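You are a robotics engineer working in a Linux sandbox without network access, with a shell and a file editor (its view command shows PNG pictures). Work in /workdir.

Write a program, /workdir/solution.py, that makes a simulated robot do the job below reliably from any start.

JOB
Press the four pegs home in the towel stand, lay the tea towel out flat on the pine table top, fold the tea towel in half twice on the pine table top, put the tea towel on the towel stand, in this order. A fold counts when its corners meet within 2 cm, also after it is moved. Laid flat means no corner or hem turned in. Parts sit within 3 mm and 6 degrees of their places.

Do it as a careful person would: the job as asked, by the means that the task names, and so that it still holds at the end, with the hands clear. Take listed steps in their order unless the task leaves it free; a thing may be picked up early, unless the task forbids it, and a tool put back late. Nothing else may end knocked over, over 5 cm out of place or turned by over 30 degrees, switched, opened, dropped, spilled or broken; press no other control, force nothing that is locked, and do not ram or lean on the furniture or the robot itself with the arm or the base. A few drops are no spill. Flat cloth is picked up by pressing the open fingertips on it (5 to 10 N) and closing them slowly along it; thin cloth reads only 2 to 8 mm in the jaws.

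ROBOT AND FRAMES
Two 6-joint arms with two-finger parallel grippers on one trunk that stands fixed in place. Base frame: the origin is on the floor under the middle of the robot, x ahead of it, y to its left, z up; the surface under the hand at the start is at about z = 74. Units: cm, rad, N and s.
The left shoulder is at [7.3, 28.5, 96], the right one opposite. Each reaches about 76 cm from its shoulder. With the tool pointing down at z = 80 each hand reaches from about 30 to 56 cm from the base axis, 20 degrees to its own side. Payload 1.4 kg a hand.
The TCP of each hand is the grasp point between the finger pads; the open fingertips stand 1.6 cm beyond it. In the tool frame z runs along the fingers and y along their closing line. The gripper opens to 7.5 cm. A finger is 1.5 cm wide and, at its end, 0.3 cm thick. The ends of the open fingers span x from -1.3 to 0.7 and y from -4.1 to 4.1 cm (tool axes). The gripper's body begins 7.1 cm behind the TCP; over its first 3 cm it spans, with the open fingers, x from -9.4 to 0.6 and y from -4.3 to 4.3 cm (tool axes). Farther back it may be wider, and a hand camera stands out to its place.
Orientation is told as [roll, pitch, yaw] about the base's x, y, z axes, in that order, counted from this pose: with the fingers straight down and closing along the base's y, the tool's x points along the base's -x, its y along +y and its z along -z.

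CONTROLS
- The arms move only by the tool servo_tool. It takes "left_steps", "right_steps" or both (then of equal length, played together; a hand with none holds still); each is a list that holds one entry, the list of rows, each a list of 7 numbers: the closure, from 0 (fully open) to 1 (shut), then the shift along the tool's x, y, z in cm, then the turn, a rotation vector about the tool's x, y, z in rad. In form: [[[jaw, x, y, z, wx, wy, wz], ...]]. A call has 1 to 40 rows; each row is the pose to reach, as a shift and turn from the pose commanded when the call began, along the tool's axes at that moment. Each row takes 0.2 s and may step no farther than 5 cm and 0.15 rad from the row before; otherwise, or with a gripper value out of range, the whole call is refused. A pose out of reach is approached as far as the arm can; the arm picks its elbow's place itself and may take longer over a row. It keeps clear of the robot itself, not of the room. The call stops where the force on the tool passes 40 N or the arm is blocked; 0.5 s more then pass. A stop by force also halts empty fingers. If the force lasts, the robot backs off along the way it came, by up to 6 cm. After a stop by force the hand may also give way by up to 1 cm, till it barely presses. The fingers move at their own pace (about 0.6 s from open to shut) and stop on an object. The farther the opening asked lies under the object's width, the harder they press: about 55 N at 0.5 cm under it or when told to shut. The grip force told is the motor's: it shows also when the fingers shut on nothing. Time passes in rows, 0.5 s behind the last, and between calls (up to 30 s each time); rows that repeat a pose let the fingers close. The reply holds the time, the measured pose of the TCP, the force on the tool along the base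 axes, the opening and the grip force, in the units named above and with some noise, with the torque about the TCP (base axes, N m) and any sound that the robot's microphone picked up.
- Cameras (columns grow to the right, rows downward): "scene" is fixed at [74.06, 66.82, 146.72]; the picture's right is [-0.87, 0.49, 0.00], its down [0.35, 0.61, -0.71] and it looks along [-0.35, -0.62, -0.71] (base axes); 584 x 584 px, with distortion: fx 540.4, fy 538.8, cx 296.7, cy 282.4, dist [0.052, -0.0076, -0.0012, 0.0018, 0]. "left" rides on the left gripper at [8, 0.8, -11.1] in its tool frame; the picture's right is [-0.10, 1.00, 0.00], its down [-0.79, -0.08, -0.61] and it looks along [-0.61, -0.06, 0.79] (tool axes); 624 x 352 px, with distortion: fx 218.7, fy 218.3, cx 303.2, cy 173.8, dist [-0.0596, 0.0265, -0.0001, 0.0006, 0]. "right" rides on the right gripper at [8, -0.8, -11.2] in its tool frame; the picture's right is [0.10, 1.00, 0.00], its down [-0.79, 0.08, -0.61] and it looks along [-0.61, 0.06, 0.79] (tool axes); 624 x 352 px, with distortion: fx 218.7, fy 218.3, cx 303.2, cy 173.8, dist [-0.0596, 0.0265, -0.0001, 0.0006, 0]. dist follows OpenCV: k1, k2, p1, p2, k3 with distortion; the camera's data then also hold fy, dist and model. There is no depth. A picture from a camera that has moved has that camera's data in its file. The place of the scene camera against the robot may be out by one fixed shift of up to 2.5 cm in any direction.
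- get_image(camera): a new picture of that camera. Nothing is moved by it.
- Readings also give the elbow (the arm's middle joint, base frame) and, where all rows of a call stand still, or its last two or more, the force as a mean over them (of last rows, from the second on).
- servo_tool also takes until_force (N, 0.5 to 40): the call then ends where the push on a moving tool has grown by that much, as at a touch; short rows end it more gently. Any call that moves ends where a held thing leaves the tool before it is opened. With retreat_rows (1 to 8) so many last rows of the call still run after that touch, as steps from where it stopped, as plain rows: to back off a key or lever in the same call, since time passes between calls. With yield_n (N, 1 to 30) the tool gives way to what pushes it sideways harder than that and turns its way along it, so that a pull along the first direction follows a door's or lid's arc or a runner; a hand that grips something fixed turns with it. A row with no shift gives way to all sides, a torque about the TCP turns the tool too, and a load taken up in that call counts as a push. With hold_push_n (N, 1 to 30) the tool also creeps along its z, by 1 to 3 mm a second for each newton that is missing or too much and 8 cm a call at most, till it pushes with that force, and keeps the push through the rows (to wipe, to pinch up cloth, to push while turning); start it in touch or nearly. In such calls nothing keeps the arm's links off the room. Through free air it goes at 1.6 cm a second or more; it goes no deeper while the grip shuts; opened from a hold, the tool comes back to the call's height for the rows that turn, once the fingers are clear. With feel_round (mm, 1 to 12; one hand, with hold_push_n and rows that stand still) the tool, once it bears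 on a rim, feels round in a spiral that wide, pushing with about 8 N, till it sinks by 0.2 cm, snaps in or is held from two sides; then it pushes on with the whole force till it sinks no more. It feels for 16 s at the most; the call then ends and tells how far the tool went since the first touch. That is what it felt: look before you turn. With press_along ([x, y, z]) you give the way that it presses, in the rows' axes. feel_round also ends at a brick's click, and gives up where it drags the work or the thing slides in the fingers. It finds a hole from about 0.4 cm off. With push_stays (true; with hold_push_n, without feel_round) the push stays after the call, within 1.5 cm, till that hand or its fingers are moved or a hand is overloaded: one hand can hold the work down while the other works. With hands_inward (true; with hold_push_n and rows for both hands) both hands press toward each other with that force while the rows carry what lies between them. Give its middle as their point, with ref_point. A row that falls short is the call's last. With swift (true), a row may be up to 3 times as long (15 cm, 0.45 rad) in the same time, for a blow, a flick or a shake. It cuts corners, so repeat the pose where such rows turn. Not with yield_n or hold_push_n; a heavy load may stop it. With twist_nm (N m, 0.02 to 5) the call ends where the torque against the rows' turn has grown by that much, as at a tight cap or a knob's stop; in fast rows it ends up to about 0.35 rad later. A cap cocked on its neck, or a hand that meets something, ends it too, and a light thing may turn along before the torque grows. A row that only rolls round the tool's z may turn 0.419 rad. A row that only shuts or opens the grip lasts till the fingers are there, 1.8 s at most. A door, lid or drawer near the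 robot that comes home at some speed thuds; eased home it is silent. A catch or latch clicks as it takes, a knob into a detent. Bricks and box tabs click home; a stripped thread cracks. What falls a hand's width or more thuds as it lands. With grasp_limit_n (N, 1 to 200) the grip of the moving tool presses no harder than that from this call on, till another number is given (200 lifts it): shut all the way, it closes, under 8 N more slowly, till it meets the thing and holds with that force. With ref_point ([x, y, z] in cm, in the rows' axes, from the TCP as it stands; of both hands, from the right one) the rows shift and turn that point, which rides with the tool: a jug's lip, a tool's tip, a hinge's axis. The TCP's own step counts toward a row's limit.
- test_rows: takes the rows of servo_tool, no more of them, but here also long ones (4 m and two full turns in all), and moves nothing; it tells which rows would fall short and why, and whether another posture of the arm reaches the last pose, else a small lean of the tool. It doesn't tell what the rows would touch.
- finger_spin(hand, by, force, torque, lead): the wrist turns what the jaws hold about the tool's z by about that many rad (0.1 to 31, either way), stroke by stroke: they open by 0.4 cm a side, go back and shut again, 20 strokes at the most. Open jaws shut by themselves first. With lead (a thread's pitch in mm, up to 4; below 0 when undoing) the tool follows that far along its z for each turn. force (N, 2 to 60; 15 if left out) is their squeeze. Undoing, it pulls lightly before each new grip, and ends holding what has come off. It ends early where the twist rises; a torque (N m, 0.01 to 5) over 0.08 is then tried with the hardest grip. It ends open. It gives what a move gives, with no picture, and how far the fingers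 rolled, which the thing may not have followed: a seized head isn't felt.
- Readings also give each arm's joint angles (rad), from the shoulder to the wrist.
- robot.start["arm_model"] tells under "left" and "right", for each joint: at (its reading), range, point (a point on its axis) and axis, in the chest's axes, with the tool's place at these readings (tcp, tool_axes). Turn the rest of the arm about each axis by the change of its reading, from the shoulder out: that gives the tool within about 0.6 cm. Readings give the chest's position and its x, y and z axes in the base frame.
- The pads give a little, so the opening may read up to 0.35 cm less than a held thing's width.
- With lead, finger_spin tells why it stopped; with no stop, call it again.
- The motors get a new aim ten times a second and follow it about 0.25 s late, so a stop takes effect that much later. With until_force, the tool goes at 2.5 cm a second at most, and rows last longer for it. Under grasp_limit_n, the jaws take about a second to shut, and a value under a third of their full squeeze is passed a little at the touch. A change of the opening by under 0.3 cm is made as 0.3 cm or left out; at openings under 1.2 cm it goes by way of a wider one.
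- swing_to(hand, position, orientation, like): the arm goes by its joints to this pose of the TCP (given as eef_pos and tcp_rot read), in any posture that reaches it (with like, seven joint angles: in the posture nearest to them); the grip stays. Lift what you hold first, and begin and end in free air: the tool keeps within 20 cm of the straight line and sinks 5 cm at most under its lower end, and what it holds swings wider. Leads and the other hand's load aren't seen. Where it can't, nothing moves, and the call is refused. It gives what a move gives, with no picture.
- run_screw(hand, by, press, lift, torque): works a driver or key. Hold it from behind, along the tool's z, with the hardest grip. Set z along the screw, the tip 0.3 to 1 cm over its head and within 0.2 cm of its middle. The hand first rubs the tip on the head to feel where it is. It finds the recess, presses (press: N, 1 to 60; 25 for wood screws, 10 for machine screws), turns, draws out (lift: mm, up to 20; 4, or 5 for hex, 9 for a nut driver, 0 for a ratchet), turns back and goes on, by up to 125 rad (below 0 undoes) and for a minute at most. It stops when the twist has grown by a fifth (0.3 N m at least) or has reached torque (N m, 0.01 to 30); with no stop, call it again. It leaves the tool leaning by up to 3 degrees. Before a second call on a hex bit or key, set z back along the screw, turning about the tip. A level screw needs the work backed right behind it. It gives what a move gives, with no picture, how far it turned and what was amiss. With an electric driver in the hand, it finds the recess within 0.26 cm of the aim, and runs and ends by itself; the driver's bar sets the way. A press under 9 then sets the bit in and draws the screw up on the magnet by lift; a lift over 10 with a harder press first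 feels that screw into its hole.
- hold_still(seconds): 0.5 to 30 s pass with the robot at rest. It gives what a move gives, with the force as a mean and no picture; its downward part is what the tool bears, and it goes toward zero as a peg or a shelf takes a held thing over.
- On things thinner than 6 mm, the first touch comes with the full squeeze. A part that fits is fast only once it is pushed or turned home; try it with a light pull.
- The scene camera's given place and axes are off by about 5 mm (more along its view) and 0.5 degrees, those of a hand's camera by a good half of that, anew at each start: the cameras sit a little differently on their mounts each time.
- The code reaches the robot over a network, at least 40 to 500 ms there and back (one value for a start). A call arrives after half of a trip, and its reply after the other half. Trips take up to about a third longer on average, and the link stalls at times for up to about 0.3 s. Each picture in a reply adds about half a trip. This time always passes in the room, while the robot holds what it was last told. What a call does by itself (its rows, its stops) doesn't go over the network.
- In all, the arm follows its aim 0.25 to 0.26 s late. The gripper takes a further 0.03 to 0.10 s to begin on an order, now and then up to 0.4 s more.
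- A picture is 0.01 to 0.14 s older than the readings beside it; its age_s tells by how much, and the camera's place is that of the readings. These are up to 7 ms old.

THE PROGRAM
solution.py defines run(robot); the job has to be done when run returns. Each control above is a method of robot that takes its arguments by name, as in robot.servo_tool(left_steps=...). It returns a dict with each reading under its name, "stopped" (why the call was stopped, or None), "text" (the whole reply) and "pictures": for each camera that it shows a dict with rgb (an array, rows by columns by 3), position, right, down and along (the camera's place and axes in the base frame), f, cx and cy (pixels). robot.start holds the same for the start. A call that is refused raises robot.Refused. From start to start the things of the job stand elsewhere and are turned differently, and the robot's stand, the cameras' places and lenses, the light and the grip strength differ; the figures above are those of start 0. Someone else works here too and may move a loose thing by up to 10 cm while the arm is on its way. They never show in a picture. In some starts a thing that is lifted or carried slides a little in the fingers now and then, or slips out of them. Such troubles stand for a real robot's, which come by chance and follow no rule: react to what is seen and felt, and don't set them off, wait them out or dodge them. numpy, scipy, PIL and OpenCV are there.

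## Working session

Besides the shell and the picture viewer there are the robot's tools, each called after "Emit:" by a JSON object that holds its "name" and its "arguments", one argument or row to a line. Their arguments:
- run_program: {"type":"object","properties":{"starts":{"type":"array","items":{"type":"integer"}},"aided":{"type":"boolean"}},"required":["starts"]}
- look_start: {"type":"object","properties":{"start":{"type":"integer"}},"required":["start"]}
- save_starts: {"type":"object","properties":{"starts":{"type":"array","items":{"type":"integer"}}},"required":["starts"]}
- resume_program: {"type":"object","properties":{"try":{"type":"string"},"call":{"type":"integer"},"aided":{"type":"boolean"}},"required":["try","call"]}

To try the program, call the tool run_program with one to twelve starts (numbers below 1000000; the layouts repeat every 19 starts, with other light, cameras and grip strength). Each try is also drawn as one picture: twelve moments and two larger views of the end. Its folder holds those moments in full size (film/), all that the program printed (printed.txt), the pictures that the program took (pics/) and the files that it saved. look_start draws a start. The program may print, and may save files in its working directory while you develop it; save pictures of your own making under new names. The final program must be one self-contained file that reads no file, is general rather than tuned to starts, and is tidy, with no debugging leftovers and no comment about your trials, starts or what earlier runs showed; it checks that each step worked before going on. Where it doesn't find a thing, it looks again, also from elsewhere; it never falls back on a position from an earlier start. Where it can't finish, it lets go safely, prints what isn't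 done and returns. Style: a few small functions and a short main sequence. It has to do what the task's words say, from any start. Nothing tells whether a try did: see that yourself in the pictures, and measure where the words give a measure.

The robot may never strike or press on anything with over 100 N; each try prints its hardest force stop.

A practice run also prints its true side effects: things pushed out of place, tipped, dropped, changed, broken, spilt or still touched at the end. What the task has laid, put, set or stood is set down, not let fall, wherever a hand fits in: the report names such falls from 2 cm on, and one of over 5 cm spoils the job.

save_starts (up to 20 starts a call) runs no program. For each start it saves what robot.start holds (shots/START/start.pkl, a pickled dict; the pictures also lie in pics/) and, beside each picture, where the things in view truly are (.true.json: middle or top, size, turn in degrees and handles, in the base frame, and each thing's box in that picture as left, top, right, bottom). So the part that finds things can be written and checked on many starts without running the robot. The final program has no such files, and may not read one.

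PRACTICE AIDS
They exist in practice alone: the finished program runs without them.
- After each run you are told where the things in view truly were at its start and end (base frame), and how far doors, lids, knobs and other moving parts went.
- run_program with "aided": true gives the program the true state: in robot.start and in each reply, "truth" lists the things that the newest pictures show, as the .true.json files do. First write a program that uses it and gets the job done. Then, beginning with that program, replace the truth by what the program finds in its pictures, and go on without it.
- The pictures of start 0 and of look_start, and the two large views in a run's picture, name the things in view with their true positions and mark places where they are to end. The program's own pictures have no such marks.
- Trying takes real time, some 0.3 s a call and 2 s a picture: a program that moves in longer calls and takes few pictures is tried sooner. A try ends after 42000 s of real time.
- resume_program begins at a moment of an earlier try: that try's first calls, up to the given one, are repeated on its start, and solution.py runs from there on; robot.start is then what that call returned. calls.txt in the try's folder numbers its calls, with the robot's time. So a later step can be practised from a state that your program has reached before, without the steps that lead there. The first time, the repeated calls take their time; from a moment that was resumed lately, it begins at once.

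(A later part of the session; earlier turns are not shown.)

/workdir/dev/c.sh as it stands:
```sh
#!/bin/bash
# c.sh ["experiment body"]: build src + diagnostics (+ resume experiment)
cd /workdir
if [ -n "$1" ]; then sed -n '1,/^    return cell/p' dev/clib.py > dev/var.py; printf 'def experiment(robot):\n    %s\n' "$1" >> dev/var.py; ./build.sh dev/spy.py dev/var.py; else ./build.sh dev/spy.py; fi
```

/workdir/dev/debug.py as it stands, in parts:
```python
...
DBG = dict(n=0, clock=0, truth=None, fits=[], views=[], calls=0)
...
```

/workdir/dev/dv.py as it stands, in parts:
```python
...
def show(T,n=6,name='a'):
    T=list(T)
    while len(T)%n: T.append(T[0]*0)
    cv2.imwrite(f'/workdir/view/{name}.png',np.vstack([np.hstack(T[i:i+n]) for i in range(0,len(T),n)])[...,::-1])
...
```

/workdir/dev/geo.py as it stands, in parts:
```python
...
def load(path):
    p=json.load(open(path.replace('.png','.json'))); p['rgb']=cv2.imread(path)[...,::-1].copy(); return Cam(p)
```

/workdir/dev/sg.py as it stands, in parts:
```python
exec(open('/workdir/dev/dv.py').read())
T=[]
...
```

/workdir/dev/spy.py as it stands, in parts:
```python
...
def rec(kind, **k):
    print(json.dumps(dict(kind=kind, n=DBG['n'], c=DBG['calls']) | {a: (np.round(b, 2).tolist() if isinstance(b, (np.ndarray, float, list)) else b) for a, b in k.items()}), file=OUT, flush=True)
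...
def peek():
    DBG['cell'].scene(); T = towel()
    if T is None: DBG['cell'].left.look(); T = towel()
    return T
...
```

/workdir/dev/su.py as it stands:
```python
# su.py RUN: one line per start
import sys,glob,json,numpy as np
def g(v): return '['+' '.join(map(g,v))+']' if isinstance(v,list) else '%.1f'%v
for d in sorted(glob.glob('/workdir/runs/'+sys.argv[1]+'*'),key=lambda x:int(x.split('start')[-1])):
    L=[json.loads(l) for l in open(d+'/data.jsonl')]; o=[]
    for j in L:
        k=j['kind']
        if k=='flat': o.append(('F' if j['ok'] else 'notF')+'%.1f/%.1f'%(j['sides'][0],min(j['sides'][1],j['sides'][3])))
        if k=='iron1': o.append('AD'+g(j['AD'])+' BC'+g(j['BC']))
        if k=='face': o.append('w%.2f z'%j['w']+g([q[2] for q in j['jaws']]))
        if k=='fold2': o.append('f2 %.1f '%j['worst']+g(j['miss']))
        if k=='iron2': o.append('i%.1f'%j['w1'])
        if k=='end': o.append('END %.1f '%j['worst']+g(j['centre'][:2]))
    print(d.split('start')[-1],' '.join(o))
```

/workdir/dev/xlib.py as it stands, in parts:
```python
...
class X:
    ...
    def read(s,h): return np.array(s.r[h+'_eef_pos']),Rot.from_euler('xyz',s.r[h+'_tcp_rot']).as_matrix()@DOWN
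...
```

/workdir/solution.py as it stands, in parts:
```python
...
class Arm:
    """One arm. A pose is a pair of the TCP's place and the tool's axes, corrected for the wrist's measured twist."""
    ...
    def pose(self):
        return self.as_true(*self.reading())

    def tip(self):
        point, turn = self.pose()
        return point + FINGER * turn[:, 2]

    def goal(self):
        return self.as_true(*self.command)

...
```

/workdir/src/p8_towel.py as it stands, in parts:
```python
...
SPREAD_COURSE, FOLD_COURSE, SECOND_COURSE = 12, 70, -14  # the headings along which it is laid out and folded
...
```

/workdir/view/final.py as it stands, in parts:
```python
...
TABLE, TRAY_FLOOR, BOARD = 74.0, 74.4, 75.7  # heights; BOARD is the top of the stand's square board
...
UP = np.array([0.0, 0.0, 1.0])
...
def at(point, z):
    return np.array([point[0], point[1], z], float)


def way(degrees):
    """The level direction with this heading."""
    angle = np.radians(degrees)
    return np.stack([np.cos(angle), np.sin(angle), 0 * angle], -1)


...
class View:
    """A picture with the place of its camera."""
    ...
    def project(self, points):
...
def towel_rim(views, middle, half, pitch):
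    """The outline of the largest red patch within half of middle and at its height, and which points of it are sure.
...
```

View /workdir/view/a.png

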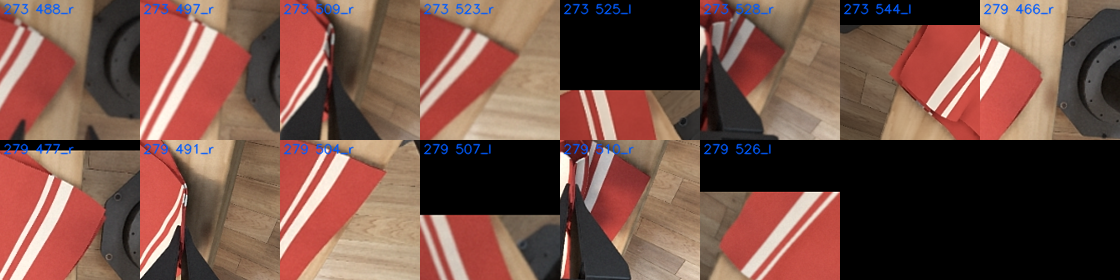

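```bash
cd /workdir; cat > dev/cu.py <<'E'
# cu.py RUN_startS:n,n,.. ... : rectified close-ups around the open corner (table or stand)
exec(open('/workdir/dev/dv.py').read())
import os; T=[]; size=int(os.environ.get('S',220))
for a in sys.argv[1:]:
  r,ns=a.split(':')
  for n in ns.split(','):
    f=glob.glob(f'/workdir/runs/{r}/pics/{int(n):03d}_*.png')[0]; p=json.load(open(f[:-3]+'json')); p['rgb']=cv2.imread(f)[...,::-1]; v=View(p)
    best=None
    for c,w in ((np.array([30.5,-6.5,74.4]),45+SECOND_COURSE),):
        pass
    e=v.eye; d=v.axes[2]; z=74.5 if e[1]<12 else BOARD+.6
    c=e+d*(z-e[2])/d[2]; rim,_=towel_rim([v],c,16,0.15); w=way(31) if z<75 else way(0)
    c=rim[(rim@w).argmin()]+2.5*w
    s=np.linspace(5.5,-5.5,size); g=c+np.stack([*np.meshgrid(s,s,indexing='ij'),np.zeros((size,size))],-1)
    px=v.project(g).astype(np.float32); im=cv2.remap(v.rgb,px[...,0],px[...,1],cv2.INTER_CUBIC)
    im=np.clip(im+1.5*(im-cv2.GaussianBlur(im,(0,0),8)),0,255).astype(np.uint8)
    cv2.line(im,(8,size-8),(8+int(2*size/11),size-8),(0,90,255),2)
    cv2.putText(im,r[-3:]+' '+n,(3,13),0,0.45,(0,90,255),1,cv2.LINE_AA); T.append(im)
show(T,int(os.environ.get('C',5)))
E
python3 dev/cu.py 132_start273:497,544,556,572,597 132_start279:477,526,539,555,586 132_start281:495,543,555,563,605
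```

```text
(no output)
```

View /workdir/view/a.png

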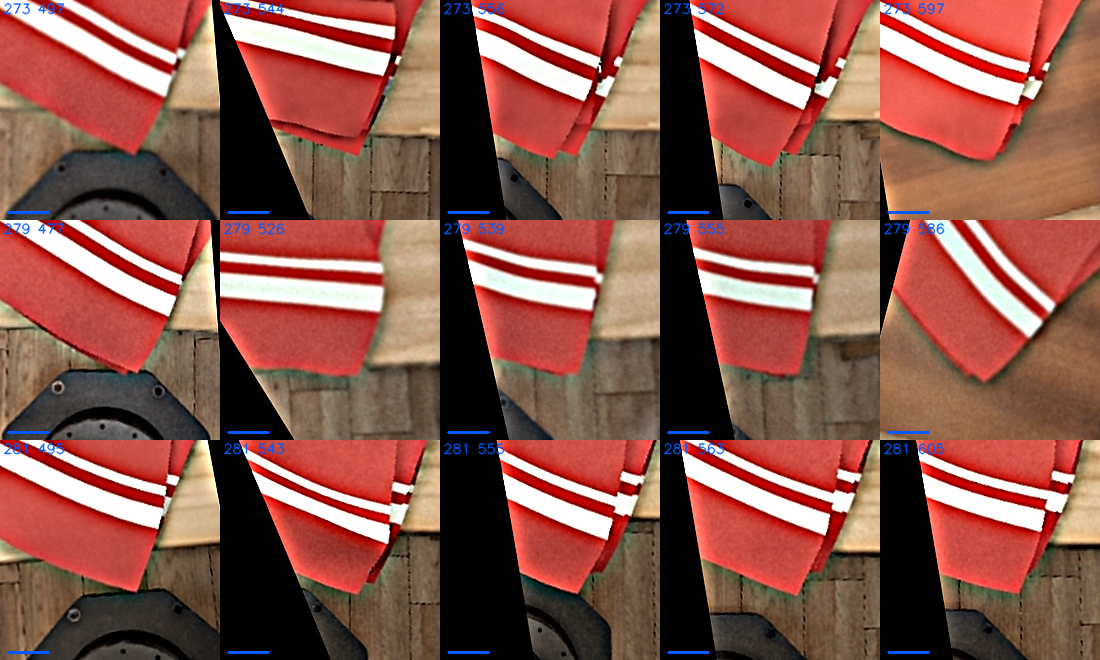

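```bash
cd /workdir; cat build.sh; cat dev/dbg*.py 2>/dev/null | head -60; python3 - <<'E'
s=open('dev/spy.py').read()
if 'timeline' not in s:
    s+='''
# timeline of the lay-downs
def _tl(tag):
    T = peek(); c = DBG['cell']; rec('tl', tag=tag, fold=DBG['lay'], P=np.array(T['own_corners']) - [0, 0, 74], L=c.left.tip() - [0, 0, 74], R=c.right.tip() - [0, 0, 74], Lg=c.left.goal()[0] - c.left.pose()[0], Rg=c.right.goal()[0] - c.right.pose()[0])
_lay2, _tog = lay_onto, together
def together(*a, **k):
    _tog(*a, **k)
    if DBG.get('lay') and not DBG.get('insettle'): _tl('move')
_settle2 = settle
def settle(*a, **k):
    DBG['insettle'] = 1
    try: _settle2(*a, **k)
    finally: DBG['insettle'] = 0
    if DBG.get('lay'): _tl('settled')
_mw = Arm.make_way
def _mw2(self):
    _mw(self)
    if DBG.get('lay'): _tl('away_' + self.side)
Arm.make_way = _mw2
def lay_onto(cell, tips, course, path, corner=None):
    DBG['lay'] = 1 if corner is None else 2
    try:
        rec('tl0', fold=DBG['lay'], course=float(course), Lt=tips[cell.left][0][:2], Rt=tips[cell.right][0][:2], corner=None if corner is None else corner[:2]); _tl('begin')
        _lay2(cell, tips, course, path, corner)
    finally: DBG['lay'] = 0
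'''
    open('dev/spy.py','w').write(s)
E
dev/c.sh; python3 -c "import ast;ast.parse(open('solution.py').read())"
```

```text
#!/bin/bash
cd /workdir; cat src/p*.py dev/debug.py "$@" > solution.py; python3 -m py_compile solution.py; date
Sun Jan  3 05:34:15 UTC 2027
```

Emit:
{"name": "run_program", "arguments": {
  "starts": [273,279,281,269,259,262,234,257,283,284,285,286],
  "aided": true
}}

```text
start 273: the program ran to its end; ended at 820 s after 641 calls; force stops 0; side effects: none; picture: runs/133_start273/film.png
truly, at the start (base frame, cm): towel stand middle [48.9, 41.0, 74.8], turned -74.0 degrees; pine peg middle [37.4, -23.5, 77.4], turned -94.0 degrees; pine peg middle [37.1, -28.7, 77.4], turned -94.0 degrees; pine peg middle [36.8, -33.9, 77.4], turned -94.0 degrees; pine peg middle [36.5, -39.1, 77.4], turned -94.0 degrees; tea towel middle [58.4, -30.1, 75.2], its own corners [[44.1, -16.2, 74.1], [46.0, -40.5, 74.1], [71.2, -42.8, 74.1], [70.9, -19.5, 74.1]], 48% lying open; pine table top top [69.5, 40.0, 74.0], turned -90.0 degrees; towel stand top [48.9, 41.0, 75.7], turned -74.0 degrees; peg tray middle [37.0, -31.3, 74.6], turned -94.0 degrees
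truly, at the end (base frame, cm): towel stand middle [48.8, 41.0, 74.8], turned -74.0 degrees; pine peg middle [33.7, 49.4, 77.5], turned 13.0 degrees; pine peg middle [57.2, 56.1, 77.5], turned 13.0 degrees; pine peg middle [63.9, 32.7, 77.5], turned 3.0 degrees; pine peg middle [40.4, 25.9, 77.5], turned 3.0 degrees; tea towel middle [50.7, 42.3, 76.3], its own corners [[39.8, 36.3, 76.2], [40.9, 36.0, 75.8], [39.6, 36.0, 75.8], [39.7, 36.4, 76.0]], 27% lying open; pine table top top [69.5, 40.0, 74.0], turned -90.0 degrees; towel stand top [48.8, 41.0, 75.7], turned -74.0 degrees; peg tray middle [37.0, -31.3, 74.6], turned -94.0 degrees
real s 1870

start 279: the program ran to its end; ended at 901 s after 613 calls; force stops 0; side effects: none; picture: runs/133_start279/film.png
truly, at the start (base frame, cm): towel stand middle [51.1, 26.8, 74.8], turned -111.0 degrees; pine peg middle [37.1, -19.8, 77.4], turned -92.0 degrees; pine peg middle [36.9, -25.0, 77.4], turned -92.0 degrees; pine peg middle [36.7, -30.2, 77.4], turned -92.0 degrees; pine peg middle [36.5, -35.4, 77.4], turned -92.0 degrees; tea towel middle [58.4, -30.1, 75.2], its own corners [[44.1, -16.2, 74.1], [46.0, -40.5, 74.1], [71.2, -42.8, 74.1], [70.9, -19.5, 74.1]], 48% lying open; pine table top top [69.5, 40.0, 74.0], turned -90.0 degrees; towel stand top [51.1, 26.8, 75.7], turned -111.0 degrees; peg tray middle [36.8, -27.6, 74.6], turned -92.0 degrees
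truly, at the end (base frame, cm): towel stand middle [51.1, 26.8, 74.8], turned -111.0 degrees; pine peg middle [35.3, 19.8, 77.5], turned -46.0 degrees; pine peg middle [44.0, 42.6, 77.5], turned -1.0 degrees; pine peg middle [66.8, 33.8, 77.5], turned -8.0 degrees; pine peg middle [58.1, 11.1, 77.5], turned -18.0 degrees; tea towel middle [52.3, 26.5, 76.2], its own corners [[40.1, 26.4, 76.3], [40.9, 26.4, 75.8], [39.4, 26.3, 76.0], [39.5, 26.6, 76.1]], 28% lying open; pine table top top [69.5, 40.0, 74.0], turned -90.0 degrees; towel stand top [51.1, 26.8, 75.7], turned -111.0 degrees; peg tray middle [36.8, -27.6, 74.6], turned -92.0 degrees
real s 1994

start 281: the program ran to its end; ended at 1501 s after 926 calls; force stops 0; side effects: none; picture: runs/133_start281/film.png
truly, at the start (base frame, cm): towel stand middle [51.7, 41.1, 74.8], turned -104.0 degrees; pine peg middle [36.8, -19.1, 77.4], turned -89.0 degrees; pine peg middle [36.9, -24.3, 77.4], turned -89.0 degrees; pine peg middle [36.9, -29.5, 77.4], turned -89.0 degrees; pine peg middle [37.0, -34.7, 77.4], turned -89.0 degrees; tea towel middle [58.4, -30.1, 75.2], its own corners [[44.1, -16.2, 74.1], [46.0, -40.5, 74.1], [71.2, -42.8, 74.1], [70.9, -19.5, 74.1]], 48% lying open; pine table top top [69.5, 40.0, 74.0], turned -90.0 degrees; towel stand top [51.7, 41.1, 75.7], turned -104.0 degrees; peg tray middle [36.9, -26.9, 74.6], turned -89.0 degrees
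truly, at the end (base frame, cm): towel stand middle [51.7, 41.1, 74.8], turned -104.0 degrees; pine peg middle [60.5, 26.3, 77.5], turned -29.0 degrees; pine peg middle [42.8, 55.9, 77.5], turned 20.0 degrees; pine peg middle [66.5, 50.0, 77.5], turned 9.0 degrees; pine peg middle [36.9, 32.3, 77.5], turned 6.0 degrees; tea towel middle [53.6, 41.5, 76.5], its own corners [[42.1, 37.6, 76.2], [43.6, 35.6, 75.8], [42.6, 36.2, 76.1], [42.0, 37.3, 76.1]], 26% lying open; pine table top top [69.5, 40.0, 74.0], turned -90.0 degrees; towel stand top [51.7, 41.1, 75.7], turned -104.0 degrees; peg tray middle [36.9, -26.9, 74.6], turned -89.0 degrees
real s 3199

start 269: the program ran to its end; ended at 963 s after 650 calls; force stops 0; side effects: none; picture: runs/133_start269/film.png
truly, at the start (base frame, cm): towel stand middle [51.1, 34.1, 74.8], turned -65.0 degrees; pine peg middle [35.9, -23.4, 77.4], turned -89.0 degrees; pine peg middle [36.0, -28.6, 77.4], turned -89.0 degrees; pine peg middle [36.1, -33.8, 77.4], turned -89.0 degrees; pine peg middle [36.2, -39.0, 77.4], turned -89.0 degrees; tea towel middle [58.4, -30.1, 75.2], its own corners [[44.1, -16.2, 74.1], [46.0, -40.5, 74.1], [71.2, -42.8, 74.1], [70.9, -19.5, 74.1]], 48% lying open; pine table top top [69.5, 40.0, 74.0], turned -90.0 degrees; towel stand top [51.1, 34.1, 75.7], turned -65.0 degrees; peg tray middle [36.0, -31.2, 74.6], turned -89.0 degrees
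truly, at the end (base frame, cm): towel stand middle [50.4, 34.1, 74.8], turned -66.0 degrees; pine peg middle [34.3, 40.2, 77.5], turned 0.0 degrees; pine peg middle [56.5, 50.2, 77.5], turned 11.0 degrees; pine peg middle [66.7, 28.0, 77.5], turned 3.0 degrees; pine peg middle [44.3, 17.9, 77.5], turned -7.0 degrees; tea towel middle [52.3, 34.2, 76.3], its own corners [[42.8, 26.0, 76.1], [42.6, 25.7, 75.8], [42.6, 26.3, 76.0], [45.3, 26.4, 76.1]], 27% lying open; pine table top top [69.5, 40.0, 74.0], turned -90.0 degrees; towel stand top [50.4, 34.1, 75.7], turned -66.0 degrees; peg tray middle [36.0, -31.2, 74.6], turned -89.0 degrees
real s 2141

start 259: the program ran to its end; ended at 845 s after 647 calls; force stops 0; side effects: none; picture: runs/133_start259/film.png
truly, at the start (base frame, cm): towel stand middle [51.6, 34.6, 74.8], turned -71.0 degrees; pine peg middle [36.3, -24.1, 77.4], turned -87.0 degrees; pine peg middle [36.5, -29.3, 77.4], turned -87.0 degrees; pine peg middle [36.7, -34.5, 77.4], turned -87.0 degrees; pine peg middle [37.0, -39.7, 77.4], turned -87.0 degrees; tea towel middle [58.4, -30.1, 75.2], its own corners [[44.1, -16.2, 74.1], [46.0, -40.5, 74.1], [71.2, -42.8, 74.1], [70.9, -19.5, 74.1]], 48% lying open; pine table top top [69.5, 40.0, 74.0], turned -90.0 degrees; towel stand top [51.6, 34.6, 75.7], turned -71.0 degrees; peg tray middle [36.6, -31.9, 74.6], turned -87.0 degrees
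truly, at the end (base frame, cm): towel stand middle [51.6, 34.6, 74.8], turned -71.0 degrees; pine peg middle [36.1, 42.3, 77.5], turned 7.0 degrees; pine peg middle [59.2, 50.1, 77.5], turned 12.0 degrees; pine peg middle [67.1, 27.0, 77.5], turned 2.0 degrees; pine peg middle [44.0, 19.2, 77.5], turned -3.0 degrees; tea towel middle [53.8, 35.4, 76.3], its own corners [[43.7, 28.2, 76.3], [43.8, 27.3, 75.8], [43.8, 27.9, 76.0], [44.3, 29.2, 76.1]], 26% lying open; pine table top top [69.5, 40.0, 74.0], turned -90.0 degrees; towel stand top [51.6, 34.6, 75.7], turned -71.0 degrees; peg tray middle [36.6, -31.9, 74.6], turned -87.0 degrees
real s 2010

start 262: the program ran to its end; ended at 842 s after 638 calls; force stops 1, the hardest at 40 N; side effects: none; picture: runs/133_start262/film.png
truly, at the start (base frame, cm): towel stand middle [51.7, 41.1, 74.8], turned -104.0 degrees; pine peg middle [36.8, -19.1, 77.4], turned -89.0 degrees; pine peg middle [36.9, -24.3, 77.4], turned -89.0 degrees; pine peg middle [36.9, -29.5, 77.4], turned -89.0 degrees; pine peg middle [37.0, -34.7, 77.4], turned -89.0 degrees; tea towel middle [58.4, -30.1, 75.2], its own corners [[44.1, -16.2, 74.1], [46.0, -40.5, 74.1], [71.2, -42.8, 74.1], [70.9, -19.5, 74.1]], 48% lying open; pine table top top [69.5, 40.0, 74.0], turned -90.0 degrees; towel stand top [51.7, 41.1, 75.7], turned -104.0 degrees; peg tray middle [36.9, -26.9, 74.6], turned -89.0 degrees
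truly, at the end (base frame, cm): towel stand middle [51.5, 41.1, 74.8], turned -104.0 degrees; pine peg middle [60.4, 26.3, 77.5], turned -24.0 degrees; pine peg middle [66.4, 49.9, 77.5], turned 2.0 degrees; pine peg middle [42.7, 55.9, 77.5], turned 24.0 degrees; pine peg middle [36.7, 32.2, 77.5], turned 17.0 degrees; tea towel middle [52.6, 41.6, 76.2], its own corners [[42.1, 35.4, 76.3], [41.6, 36.1, 75.8], [41.2, 35.7, 76.0], [42.7, 35.5, 76.1]], 27% lying open; pine table top top [69.5, 40.0, 74.0], turned -90.0 degrees; towel stand top [51.5, 41.1, 75.7], turned -104.0 degrees; peg tray middle [36.9, -26.9, 74.6], turned -89.0 degrees
real s 1924

start 234: the program ran to its end; ended at 887 s after 653 calls; force stops 0; side effects: none; picture: runs/133_start234/film.png
truly, at the start (base frame, cm): towel stand middle [50.0, 33.9, 74.8], turned -97.0 degrees; pine peg middle [35.8, -19.5, 77.4], turned -89.0 degrees; pine peg middle [35.9, -24.7, 77.4], turned -89.0 degrees; pine peg middle [36.0, -29.9, 77.4], turned -89.0 degrees; pine peg middle [36.0, -35.1, 77.4], turned -89.0 degrees; tea towel middle [58.4, -30.1, 75.2], its own corners [[44.1, -16.2, 74.1], [46.0, -40.5, 74.1], [71.2, -42.8, 74.1], [70.9, -19.5, 74.1]], 48% lying open; pine table top top [69.5, 40.0, 74.0], turned -90.0 degrees; towel stand top [50.0, 33.9, 75.7], turned -97.0 degrees; peg tray middle [35.9, -27.3, 74.6], turned -89.0 degrees
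truly, at the end (base frame, cm): towel stand middle [50.0, 33.9, 74.8], turned -97.0 degrees; pine peg middle [60.7, 20.4, 77.5], turned -31.0 degrees; pine peg middle [63.5, 44.6, 77.5], turned -3.0 degrees; pine peg middle [39.3, 47.4, 77.5], turned 19.0 degrees; pine peg middle [36.4, 23.2, 77.5], turned -3.0 degrees; tea towel middle [52.3, 33.3, 76.5], its own corners [[39.9, 30.9, 76.1], [40.8, 30.7, 75.8], [40.7, 30.5, 75.9], [40.3, 31.6, 76.1]], 26% lying open; pine table top top [69.5, 40.0, 74.0], turned -90.0 degrees; towel stand top [50.0, 33.9, 75.7], turned -97.0 degrees; peg tray middle [35.9, -27.3, 74.6], turned -89.0 degrees
real s 2006

start 257: the program ran to its end; ended at 988 s after 634 calls; force stops 0; side effects: none; picture: runs/133_start257/film.png
truly, at the start (base frame, cm): towel stand middle [51.4, 29.5, 74.8], turned -75.0 degrees; pine peg middle [36.8, -19.6, 77.4], turned -87.0 degrees; pine peg middle [37.1, -24.8, 77.4], turned -87.0 degrees; pine peg middle [37.3, -30.0, 77.4], turned -87.0 degrees; pine peg middle [37.6, -35.2, 77.4], turned -87.0 degrees; tea towel middle [58.4, -30.1, 75.2], its own corners [[44.1, -16.2, 74.1], [46.0, -40.5, 74.1], [71.2, -42.8, 74.1], [70.9, -19.5, 74.1]], 48% lying open; pine table top top [69.5, 40.0, 74.0], turned -90.0 degrees; towel stand top [51.4, 29.5, 75.7], turned -75.0 degrees; peg tray middle [37.2, -27.4, 74.6], turned -87.0 degrees
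truly, at the end (base frame, cm): towel stand middle [51.3, 29.5, 74.8], turned -75.0 degrees; pine peg middle [66.3, 20.9, 77.5], turned -31.0 degrees; pine peg middle [59.9, 44.4, 77.5], turned -1.0 degrees; pine peg middle [36.3, 38.1, 77.5], turned 8.0 degrees; pine peg middle [42.7, 14.5, 77.5], turned -16.0 degrees; tea towel middle [51.8, 31.0, 76.2], its own corners [[41.8, 23.6, 76.3], [42.1, 23.5, 75.8], [41.6, 23.6, 76.0], [41.9, 24.4, 76.1]], 27% lying open; pine table top top [69.5, 40.0, 74.0], turned -90.0 degrees; towel stand top [51.3, 29.5, 75.7], turned -75.0 degrees; peg tray middle [37.2, -27.4, 74.6], turned -87.0 degrees
real s 2221

start 283: the program ran to its end; ended at 1281 s after 856 calls; force stops 0; side effects: none; picture: runs/133_start283/film.png
truly, at the start (base frame, cm): towel stand middle [49.2, 34.2, 74.8], turned -74.0 degrees; pine peg middle [37.0, -23.4, 77.4], turned -89.0 degrees; pine peg middle [37.1, -28.6, 77.4], turned -89.0 degrees; pine peg middle [37.1, -33.8, 77.4], turned -89.0 degrees; pine peg middle [37.2, -39.0, 77.4], turned -89.0 degrees; tea towel middle [58.4, -30.1, 75.2], its own corners [[44.1, -16.2, 74.1], [46.0, -40.5, 74.1], [71.2, -42.8, 74.1], [70.9, -19.5, 74.1]], 48% lying open; pine table top top [69.5, 40.0, 74.0], turned -90.0 degrees; towel stand top [49.2, 34.2, 75.7], turned -74.0 degrees; peg tray middle [37.1, -31.2, 74.6], turned -89.0 degrees
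truly, at the end (base frame, cm): towel stand middle [49.2, 34.2, 74.8], turned -74.0 degrees; pine peg middle [57.5, 49.3, 77.5], turned 3.0 degrees; pine peg middle [34.1, 42.6, 77.5], turned 14.0 degrees; pine peg middle [64.2, 25.8, 77.5], turned 8.0 degrees; pine peg middle [40.7, 19.1, 77.5], turned -6.0 degrees; tea towel middle [51.3, 33.4, 76.2], its own corners [[39.4, 29.5, 75.9], [41.9, 27.1, 75.8], [40.4, 27.9, 75.8], [39.7, 27.7, 76.0]], 28% lying open; pine table top top [69.5, 40.0, 74.0], turned -90.0 degrees; towel stand top [49.2, 34.2, 75.7], turned -74.0 degrees; peg tray middle [37.1, -31.2, 74.6], turned -89.0 degrees
Stopped because the towel's layers do not lie on each other. Not done: put it on the stand.
real s 2756

start 284: the program ran to its end; ended at 933 s after 686 calls; force stops 0; side effects: none; picture: runs/133_start284/film.png
truly, at the start (base frame, cm): towel stand middle [51.1, 36.0, 74.8], turned -68.0 degrees; pine peg middle [37.5, -20.9, 77.4], turned -89.0 degrees; pine peg middle [37.6, -26.1, 77.4], turned -89.0 degrees; pine peg middle [37.7, -31.3, 77.4], turned -89.0 degrees; pine peg middle [37.8, -36.5, 77.4], turned -89.0 degrees; tea towel middle [58.4, -30.1, 75.2], its own corners [[44.1, -16.2, 74.1], [46.0, -40.5, 74.1], [71.2, -42.8, 74.1], [70.9, -19.5, 74.1]], 48% lying open; pine table top top [69.5, 40.0, 74.0], turned -90.0 degrees; towel stand top [51.1, 36.0, 75.7], turned -68.0 degrees; peg tray middle [37.7, -28.7, 74.6], turned -89.0 degrees
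truly, at the end (base frame, cm): towel stand middle [51.0, 35.9, 74.8], turned -68.0 degrees; pine peg middle [35.1, 42.5, 77.5], turned 4.0 degrees; pine peg middle [57.7, 51.8, 77.5], turned 6.0 degrees; pine peg middle [67.0, 29.2, 77.5], turned -6.0 degrees; pine peg middle [44.3, 20.0, 77.5], turned -7.0 degrees; tea towel middle [51.1, 37.0, 76.4], its own corners [[42.5, 28.2, 76.1], [42.7, 28.5, 75.8], [42.2, 29.0, 75.9], [43.7, 30.0, 76.1]], 27% lying open; pine table top top [69.5, 40.0, 74.0], turned -90.0 degrees; towel stand top [51.0, 35.9, 75.7], turned -68.0 degrees; peg tray middle [37.7, -28.7, 74.6], turned -89.0 degrees
real s 2114

start 285: the program ran to its end; ended at 835 s after 656 calls; force stops 0; side effects: none; picture: runs/133_start285/film.png
truly, at the start (base frame, cm): towel stand middle [47.8, 27.0, 74.8], turned -93.0 degrees; pine peg middle [35.9, -19.9, 77.4], turned -88.0 degrees; pine peg middle [36.2, -25.0, 77.4], turned -88.0 degrees; pine peg middle [36.4, -30.2, 77.4], turned -88.0 degrees; pine peg middle [36.6, -35.4, 77.4], turned -88.0 degrees; tea towel middle [58.4, -30.1, 75.2], its own corners [[44.1, -16.2, 74.1], [46.0, -40.5, 74.1], [71.2, -42.8, 74.1], [70.9, -19.5, 74.1]], 48% lying open; pine table top top [69.5, 40.0, 74.0], turned -90.0 degrees; towel stand top [47.8, 27.0, 75.7], turned -93.0 degrees; peg tray middle [36.3, -27.6, 74.6], turned -88.0 degrees
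truly, at the end (base frame, cm): towel stand middle [47.7, 27.2, 74.8], turned -94.0 degrees; pine peg middle [59.1, 14.2, 77.5], turned -39.0 degrees; pine peg middle [60.6, 38.6, 77.5], turned -7.0 degrees; pine peg middle [36.2, 40.1, 77.5], turned 10.0 degrees; pine peg middle [34.7, 15.8, 77.5], turned -17.0 degrees; tea towel middle [48.8, 26.5, 76.3], its own corners [[36.6, 24.1, 76.2], [36.6, 23.4, 75.8], [36.9, 23.8, 76.0], [37.0, 24.9, 76.1]], 27% lying open; pine table top top [69.5, 40.0, 74.0], turned -90.0 degrees; towel stand top [47.7, 27.2, 75.7], turned -94.0 degrees; peg tray middle [36.3, -27.7, 74.6], turned -88.0 degrees
real s 1944

start 286: the program ran to its end; ended at 1239 s after 832 calls; force stops 0; side effects: none; picture: runs/133_start286/film.png
truly, at the start (base frame, cm): towel stand middle [51.6, 34.0, 74.8], turned -111.0 degrees; pine peg middle [37.6, -23.8, 77.4], turned -94.0 degrees; pine peg middle [37.2, -29.0, 77.4], turned -94.0 degrees; pine peg middle [36.9, -34.2, 77.4], turned -94.0 degrees; pine peg middle [36.5, -39.4, 77.4], turned -94.0 degrees; tea towel middle [58.4, -30.1, 75.2], its own corners [[44.1, -16.2, 74.1], [46.0, -40.5, 74.1], [71.2, -42.8, 74.1], [70.9, -19.5, 74.1]], 48% lying open; pine table top top [69.5, 40.0, 74.0], turned -90.0 degrees; towel stand top [51.6, 34.0, 75.7], turned -111.0 degrees; peg tray middle [37.1, -31.6, 74.6], turned -94.0 degrees
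truly, at the end (base frame, cm): towel stand middle [51.2, 34.0, 74.8], turned -110.0 degrees; pine peg middle [66.9, 41.2, 77.5], turned -11.0 degrees; pine peg middle [44.0, 49.7, 77.5], turned 13.0 degrees; pine peg middle [35.5, 26.8, 77.6], turned -9.0 degrees; pine peg middle [58.4, 18.3, 77.5], turned -3.0 degrees; tea towel middle [39.5, 3.8, 74.5], its own corners [[27.3, 2.4, 74.5], [28.3, 3.9, 74.0], [27.7, 3.0, 74.0], [27.0, 3.1, 74.2]], 28% lying open; pine table top top [69.5, 40.0, 74.0], turned -90.0 degrees; towel stand top [51.2, 34.0, 75.7], turned -110.0 degrees; peg tray middle [37.1, -31.6, 74.6], turned -94.0 degrees
Stopped because the towel's layers could not all be gripped. Not done: put it on the stand.
real s 2642
```

```bash
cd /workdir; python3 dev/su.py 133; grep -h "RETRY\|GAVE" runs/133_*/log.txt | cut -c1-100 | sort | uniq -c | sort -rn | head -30
```

```text
234 w0.20 z[-2.2] w0.17 z[-0.9] F33.4/39.5 w0.20 z[-1.9] w0.20 z[-1.3] AD[-0.5 -0.7 0.2] BC[1.4 -0.3 0.4] w0.26 z[-2.3 -2.1] f2 0.9 [[0.3 -0.5 0.4] [0.1 0.2 -0.1] [-0.1 -0.2 0.1] [0.3 0.1 0.2]] i1.0 w0.36 z[-2.2 -0.1 -0.6 -1.3] i1.2 END 1.2 [1.9 -0.4]
257 w0.17 z[-2.4] w0.17 z[-1.3] F33.4/39.4 w0.20 z[-2.0] w0.20 z[-1.8] AD[-0.6 -0.4 0.1] BC[0.9 0.1 0.3] w0.26 z[-2.2 -1.9] f2 0.8 [[0.5 -0.2 0.4] [0.1 0.1 -0.1] [-0.1 -0.1 0.1] [0.5 0.5 0.2]] i0.9 w0.43 z[-2.4 -1.3 -2.2 -2.0] i1.0 END 1.0 [0.4 1.3]
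259 w0.19 z[-2.2] w0.16 z[-1.2] F33.1/39.3 w0.16 z[-1.4] w0.19 z[-1.5] AD[-1.0 -0.4 0.2] BC[0.1 0.3 0.5] w0.26 z[-2.7 -2.0] f2 1.6 [[0.2 -0.3 0.4] [0.0 -0.3 -0.1] [-0.0 0.3 0.1] [0.1 1.3 0.2]] i1.6 w0.38 z[-2.3 -0.8 -1.0 -0.3] i2.0 END 2.0 [1.7 0.7]
262 w0.17 z[-1.7] w0.15 z[-1.2] F33.4/39.6 w0.19 z[-1.7] w0.17 z[-2.1] AD[-0.5 -0.2 0.1] BC[0.8 0.1 0.4] w0.25 z[-2.4 -2.1] f2 1.2 [[0.8 -0.3 0.3] [0.2 0.4 -0.1] [-0.2 -0.4 0.1] [0.9 0.2 0.2]] i1.1 w0.40 z[-3.0 -1.9 -2.8 -1.5] i1.5 END 1.5 [1.1 -0.0]
269 w0.19 z[-2.0] w0.16 z[-1.4] F32.7/39.3 w0.18 z[-2.3] w0.19 z[-1.4] AD[-0.6 0.1 0.1] BC[0.8 0.6 0.2] w0.27 z[-2.7 -1.7] f2 1.9 [[0.9 -0.7 0.0] [0.1 -0.2 -0.1] [-0.1 0.2 0.1] [1.7 0.8 0.2]] i1.9 w0.34 z[-3.1 -1.5 -1.8 -0.4] i2.8 END 2.8 [1.5 0.0]
273 w0.16 z[-1.9] w0.16 z[-1.1] F33.5/39.5 w0.18 z[-1.8] w0.20 z[-1.6] AD[0.3 0.6 0.0] BC[0.2 0.5 0.4] w0.26 z[-2.7 -2.1] f2 1.2 [[-0.1 0.2 0.3] [0.6 0.2 -0.1] [-0.6 -0.2 0.1] [0.1 0.1 0.2]] i1.2 w0.34 z[-2.4 -0.6 -2.2 -2.1] i1.3 END 1.3 [1.3 0.8]
279 w0.16 z[-1.9] w0.19 z[-1.8] F33.5/39.3 w0.14 z[-1.1] w0.19 z[-2.0] AD[0.5 0.0 0.1] BC[1.0 0.5 0.8] w0.27 z[-2.6 -2.3] f2 1.2 [[0.1 0.1 0.5] [0.3 0.5 -0.1] [-0.3 -0.5 0.1] [-0.0 -0.2 0.2]] i1.2 w0.38 z[-2.7 -0.9 -2.5 -2.7] i1.5 END 1.5 [0.7 -0.3]
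281 w0.18 z[-1.8] w0.18 z[-1.7] F33.5/39.2 w0.18 z[-1.8] w0.18 z[-1.9] AD[0.5 0.2 0.3] BC[0.7 0.7 0.6] w0.24 z[-2.3 -1.9] f2 1.3 [[-0.6 0.7 0.3] [0.5 0.1 -0.1] [-0.5 -0.1 0.1] [0.1 0.3 0.2]] i2.6 w0.30 z[-2.1 1.6 -1.1 -1.6] i2.5 w0.33 z[-2.2 1.5 -1.1 -1.8] i2.4 w0.33 z[-2.5 1.1 -1.1 -2.1] i2.2 w0.36 z[-2.7 -0.6 -1.7 -2.3] i2.5 END 2.5 [1.7 0.1]
283 w0.18 z[-1.8] w0.18 z[-1.2] F33.3/39.6 w0.18 z[-1.2] w0.20 z[-1.5] AD[1.2 0.1 0.1] BC[0.9 0.7 0.4] w0.27 z[-2.4 -2.3] f2 2.5 [[-1.5 1.2 0.1] [0.8 0.2 -0.1] [-0.8 -0.2 0.1] [-0.7 0.1 0.2]] i3.5 w0.30 z[-2.0 1.6 -1.2 -2.0] i3.6 w0.33 z[-2.0 1.7 -1.0 -2.0] i3.3 w0.38 z[-2.7 -0.0 -1.6 -2.6] i3.5
284 w0.17 z[-2.2] w0.20 z[-1.1] F33.7/39.5 w0.17 z[-1.6] w0.20 z[-1.5] AD[-0.2 0.0 0.1] BC[0.3 0.4 0.3] w0.25 z[-3.5 -1.3] f2 2.0 [[0.0 0.1 1.7] [0.3 -0.3 0.0] [-0.3 0.3 0.0] [0.7 1.4 0.3]] i2.0 w0.40 z[-2.2 -0.7 -1.5 -0.0] i2.2 END 2.2 [0.1 1.1]
285 w0.16 z[-2.0] w0.16 z[-1.6] F33.6/39.5 w0.18 z[-1.6] w0.18 z[-1.9] AD[-0.4 -0.3 0.1] BC[-0.1 0.2 0.5] w0.26 z[-2.8 -2.5] f2 1.0 [[0.1 0.1 0.3] [0.0 -0.2 -0.1] [-0.0 0.2 0.1] [0.4 0.7 0.2]] i1.4 w0.38 z[-2.8 -1.5 -1.6 -1.9] i1.6 END 1.6 [1.0 -0.7]
286 w0.18 z[-1.4] w0.18 z[-0.9] F33.5/39.4 w0.18 z[-1.4] w0.16 z[-1.0] AD[-0.2 -0.5 0.1] BC[1.2 -0.0 0.3] w0.25 z[-2.4 -2.3] f2 2.0 [[0.5 -1.1 0.2] [-0.1 0.9 0.0] [0.1 -0.9 0.0] [-0.2 -0.3 0.2]] i2.1 w0.32 z[-3.3 0.8 -1.8 -3.0] i2.1 w0.32 z[-2.8 1.1 -1.3 -2.6] i1.9 w0.32 z[-2.9 1.1 -1.0 -2.6] i2.0 w0.30 z[-2.8 1.4 -0.1 -2.1] i1.9
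      1 1322.8 c819 p221 RETRY left behind [1.92, -0.93, 0.0]
      1 1267.7 c848 p226 GAVE UP the towel's layers do not lie on each other
      1 1223.0 c824 p208 GAVE UP the towel's layers could not all be gripped
      1 1201.1 c738 p200 RETRY left behind [1.72, -0.93, 0.0]
      1 1189.5 c802 p203 RETRY left behind [1.85, 1.85, 0.0]
      1 1099.2 c736 p198 RETRY left behind [2.22, -0.72, 0.0]
      1 1088.6 c725 p185 RETRY left behind [1.35, 2.05, 0.0]
      1 1080.0 c657 p179 RETRY left behind [1.82, -1.23, 0.0]
      1 1016.5 c670 p173 RETRY left behind [1.15, 2.55, 0.0]
      1  986.7 c653 p177 RETRY left behind [1.92, -0.32, 0.0]
      1  944.4 c615 p161 RETRY left behind [1.05, 2.65, 0.0]
```

```bash
cd /workdir; cat > dev/tl.py <<'E'
exec(open('/workdir/dev/dv.py').read())
def g(v): return ' '.join('%4.1f'%x for x in v)
fold=int(sys.argv[2])
for f in sorted(glob.glob(f'/workdir/runs/{sys.argv[1]}*/data.jsonl')):
    D=[json.loads(l) for l in open(f)]; T0=[d for d in D if d['kind']=='tl0' and d['fold']==fold]
    if not T0: continue
    t=T0[-1]['course']; T=[d for d in D if d['kind']=='tl' and d['fold']==fold]; P0=np.array(T[0]['P']); R=np.array([way(t),way(t+90),UP])
    o=at(P0[2],0); print(f.split('/')[-2][9:],'course %.0f'%t,'C',g(o[:2]),'corner-C',g((R@(at(T0[-1]['corner'],0)-o))[:2]) if fold==2 else '')
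    for d in T:
        if d['tag'] in sys.argv[3:] or len(sys.argv)<4:
            P=(np.array(d['P'])-o)@R.T; print('   %-10s'%d['tag'],'A',g(P[0]),'|B',g(P[1][:2]),'|C',g(P[2][:2]),'|D',g(P[3]),'|R',g(R@(d['R']-o)),'|L',g(R@(d['L']-o)))
E
python3 dev/tl.py 133_start28[1346] 2
```

```text
281 course -21 C 29.9 -5.5 corner-C  0.2  0.2
   begin      A 12.7 -0.2 14.8 |B  1.0  0.3 |C  0.0  0.0 |D 12.7 -0.5 14.4 |R 12.6  1.0 12.6 |L  8.7 16.9 12.6
   move       A  2.6  1.4  6.1 |B  1.0  0.3 |C  0.0  0.0 |D  2.8  1.1  5.7 |R  3.9  2.3  4.4 |L  1.2 17.8  4.3
   move       A  2.3  1.8  3.7 |B  1.0  0.3 |C -0.0  0.1 |D  2.4  1.5  3.4 |R  3.5  2.7  2.0 |L  0.8 18.2  2.0
   settled    A  1.8  1.7  3.6 |B  0.7  0.2 |C -0.4  0.1 |D  2.1  1.2  3.2 |R  3.2  2.5  1.9 |L  0.3 18.3  1.6
   move       A  1.8  1.7  3.6 |B  0.7  0.2 |C -0.4  0.2 |D  2.0  1.4  3.2 |R  3.2  2.6  1.9 |L  0.3 18.3  1.6
   move       A  0.9  1.1  2.8 |B  0.6  0.3 |C -0.4  0.2 |D  1.5  0.7  2.4 |R  3.1  2.1  1.7 |L  0.2 18.5  1.6
   away_right A -0.9  0.7  0.5 |B  0.2  0.1 |C -0.8 -0.1 |D -0.2  0.3  0.4 |R 13.8 -30.8 20.4 |L  0.2 18.5  1.6
   away_left  A -0.9  0.7  0.5 |B  0.2  0.1 |C -0.8 -0.1 |D -0.2  0.3  0.4 |R 13.8 -30.8 20.4 |L -13.6 42.6 20.3
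283 course -20 C 29.6 -6.4 corner-C  0.1  0.2
   begin      A 12.7  1.2 15.2 |B  1.4  0.4 |C  0.0  0.0 |D 12.8  0.3 14.7 |R 12.7  1.8 12.6 |L  8.7 17.3 12.5
   move       A  2.6  2.1  6.3 |B  1.4  0.4 |C -0.1  0.1 |D  3.1  1.2  6.0 |R  4.0  2.3  4.2 |L  1.2 17.6  4.4
   move       A  2.3  2.5  3.9 |B  1.4  0.4 |C -0.1  0.1 |D  2.6  1.5  3.6 |R  3.5  2.7  1.8 |L  0.9 18.1  1.9
   settled    A  1.8  2.5  3.8 |B  1.4  0.5 |C -0.1  0.1 |D  2.1  1.4  3.5 |R  3.1  2.5  1.7 |L  0.2 18.2  1.8
   move       A  1.8  2.5  3.8 |B  1.4  0.5 |C -0.1  0.1 |D  2.1  1.4  3.6 |R  3.1  2.6  1.7 |L  0.2 18.2  1.8
   move       A  0.6  2.0  3.6 |B  1.4  0.5 |C -0.1  0.1 |D  1.4  0.8  2.9 |R  3.1  2.0  1.6 |L  0.2 18.3  1.8
   away_right A -0.9  1.5  0.3 |B  1.4  0.5 |C -0.1  0.1 |D -0.0  0.4  0.4 |R 13.8 -29.7 20.5 |L  0.2 18.3  1.8
   away_left  A -0.9  1.5  0.3 |B  1.4  0.5 |C -0.1  0.1 |D -0.0  0.4  0.4 |R 13.8 -29.7 20.5 |L -13.3 43.6 20.4
284 course -12 C 30.1 -9.0 corner-C  0.3 -0.2
   begin      A 11.5 -0.2 15.4 |B  0.6 -0.6 |C  0.0  0.0 |D 11.3  1.5 13.8 |R 11.5  2.3 12.4 |L  9.8 17.2 12.6
   move       A  3.4  0.1  6.9 |B  0.7 -0.6 |C  0.0  0.0 |D  4.2  1.2  4.9 |R  5.1  1.6  4.0 |L  1.9 15.8  4.2
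   move       A  3.1  0.6  4.9 |B  0.7 -0.6 |C  0.0  0.0 |D  4.1  1.7  3.0 |R  4.9  2.1  2.0 |L  1.7 16.1  1.8
   settled    A  2.3  0.2  4.6 |B  0.8 -0.9 |C  0.1 -0.3 |D  3.3  1.3  2.7 |R  4.1  1.7  1.8 |L  1.3 16.2  1.7
   move       A  2.3  0.3  4.7 |B  0.8 -0.9 |C  0.1 -0.3 |D  3.3  1.3  2.7 |R  4.2  1.7  1.8 |L  1.3 16.2  1.7
   move       A  1.5 -0.3  3.7 |B  0.7 -1.1 |C  0.0 -0.5 |D  2.4  1.0  2.2 |R  4.0  1.4  1.7 |L  1.3 16.3  1.7
   away_right A  0.5 -0.7  1.8 |B  0.7 -1.1 |C  0.1 -0.5 |D  1.1  0.6  0.4 |R  8.2 -29.1 20.3 |L  1.3 16.3  1.7
   away_left  A  0.5 -0.7  1.8 |B  0.7 -1.1 |C  0.1 -0.5 |D  1.1  0.6  0.4 |R  8.2 -29.1 20.3 |L -8.0 47.5 20.4
286 course -17 C 29.3 -7.6 corner-C  0.4  0.2
   begin      A 12.4 -0.1 14.1 |B -0.1  1.7 |C  0.0  0.0 |D 12.2  0.5 14.4 |R 12.4  2.2 12.5 |L  9.5 17.1 12.8
   move       A  3.2  0.5  6.1 |B -0.1  1.7 |C  0.0  0.0 |D  3.0  1.2  6.0 |R  4.2  2.7  4.3 |L  2.1 16.8  4.7
   move       A  2.5  0.8  3.9 |B  0.5  1.5 |C  0.7 -0.1 |D  2.3  1.4  3.7 |R  3.5  3.0  2.0 |L  1.5 17.2  2.4
   settled    A  2.1  0.3  3.7 |B  0.4  1.5 |C  0.6 -0.2 |D  1.9  0.9  3.6 |R  3.2  2.4  1.9 |L  0.6 17.0  1.7
   move       A  2.0  0.5  3.6 |B  0.4  1.5 |C  0.6 -0.1 |D  1.9  1.1  3.4 |R  3.1  2.7  1.7 |L  0.5 17.0  1.7
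   move       A  1.6 -0.2  2.5 |B  0.4  1.5 |C  0.6 -0.2 |D  1.2  0.4  2.6 |R  3.1  2.0  1.7 |L  0.3 17.1  1.5
   away_right A  1.0 -0.4  0.3 |B  0.4  1.5 |C  0.6 -0.2 |D  0.3  0.3  0.3 |R 11.7 -29.5 20.3 |L  0.3 17.1  1.5
   away_left  A  1.0 -0.4  0.3 |B  0.4  1.5 |C  0.6 -0.2 |D  0.3  0.3  0.3 |R 11.7 -29.5 20.3 |L -10.6 45.6 20.4
```

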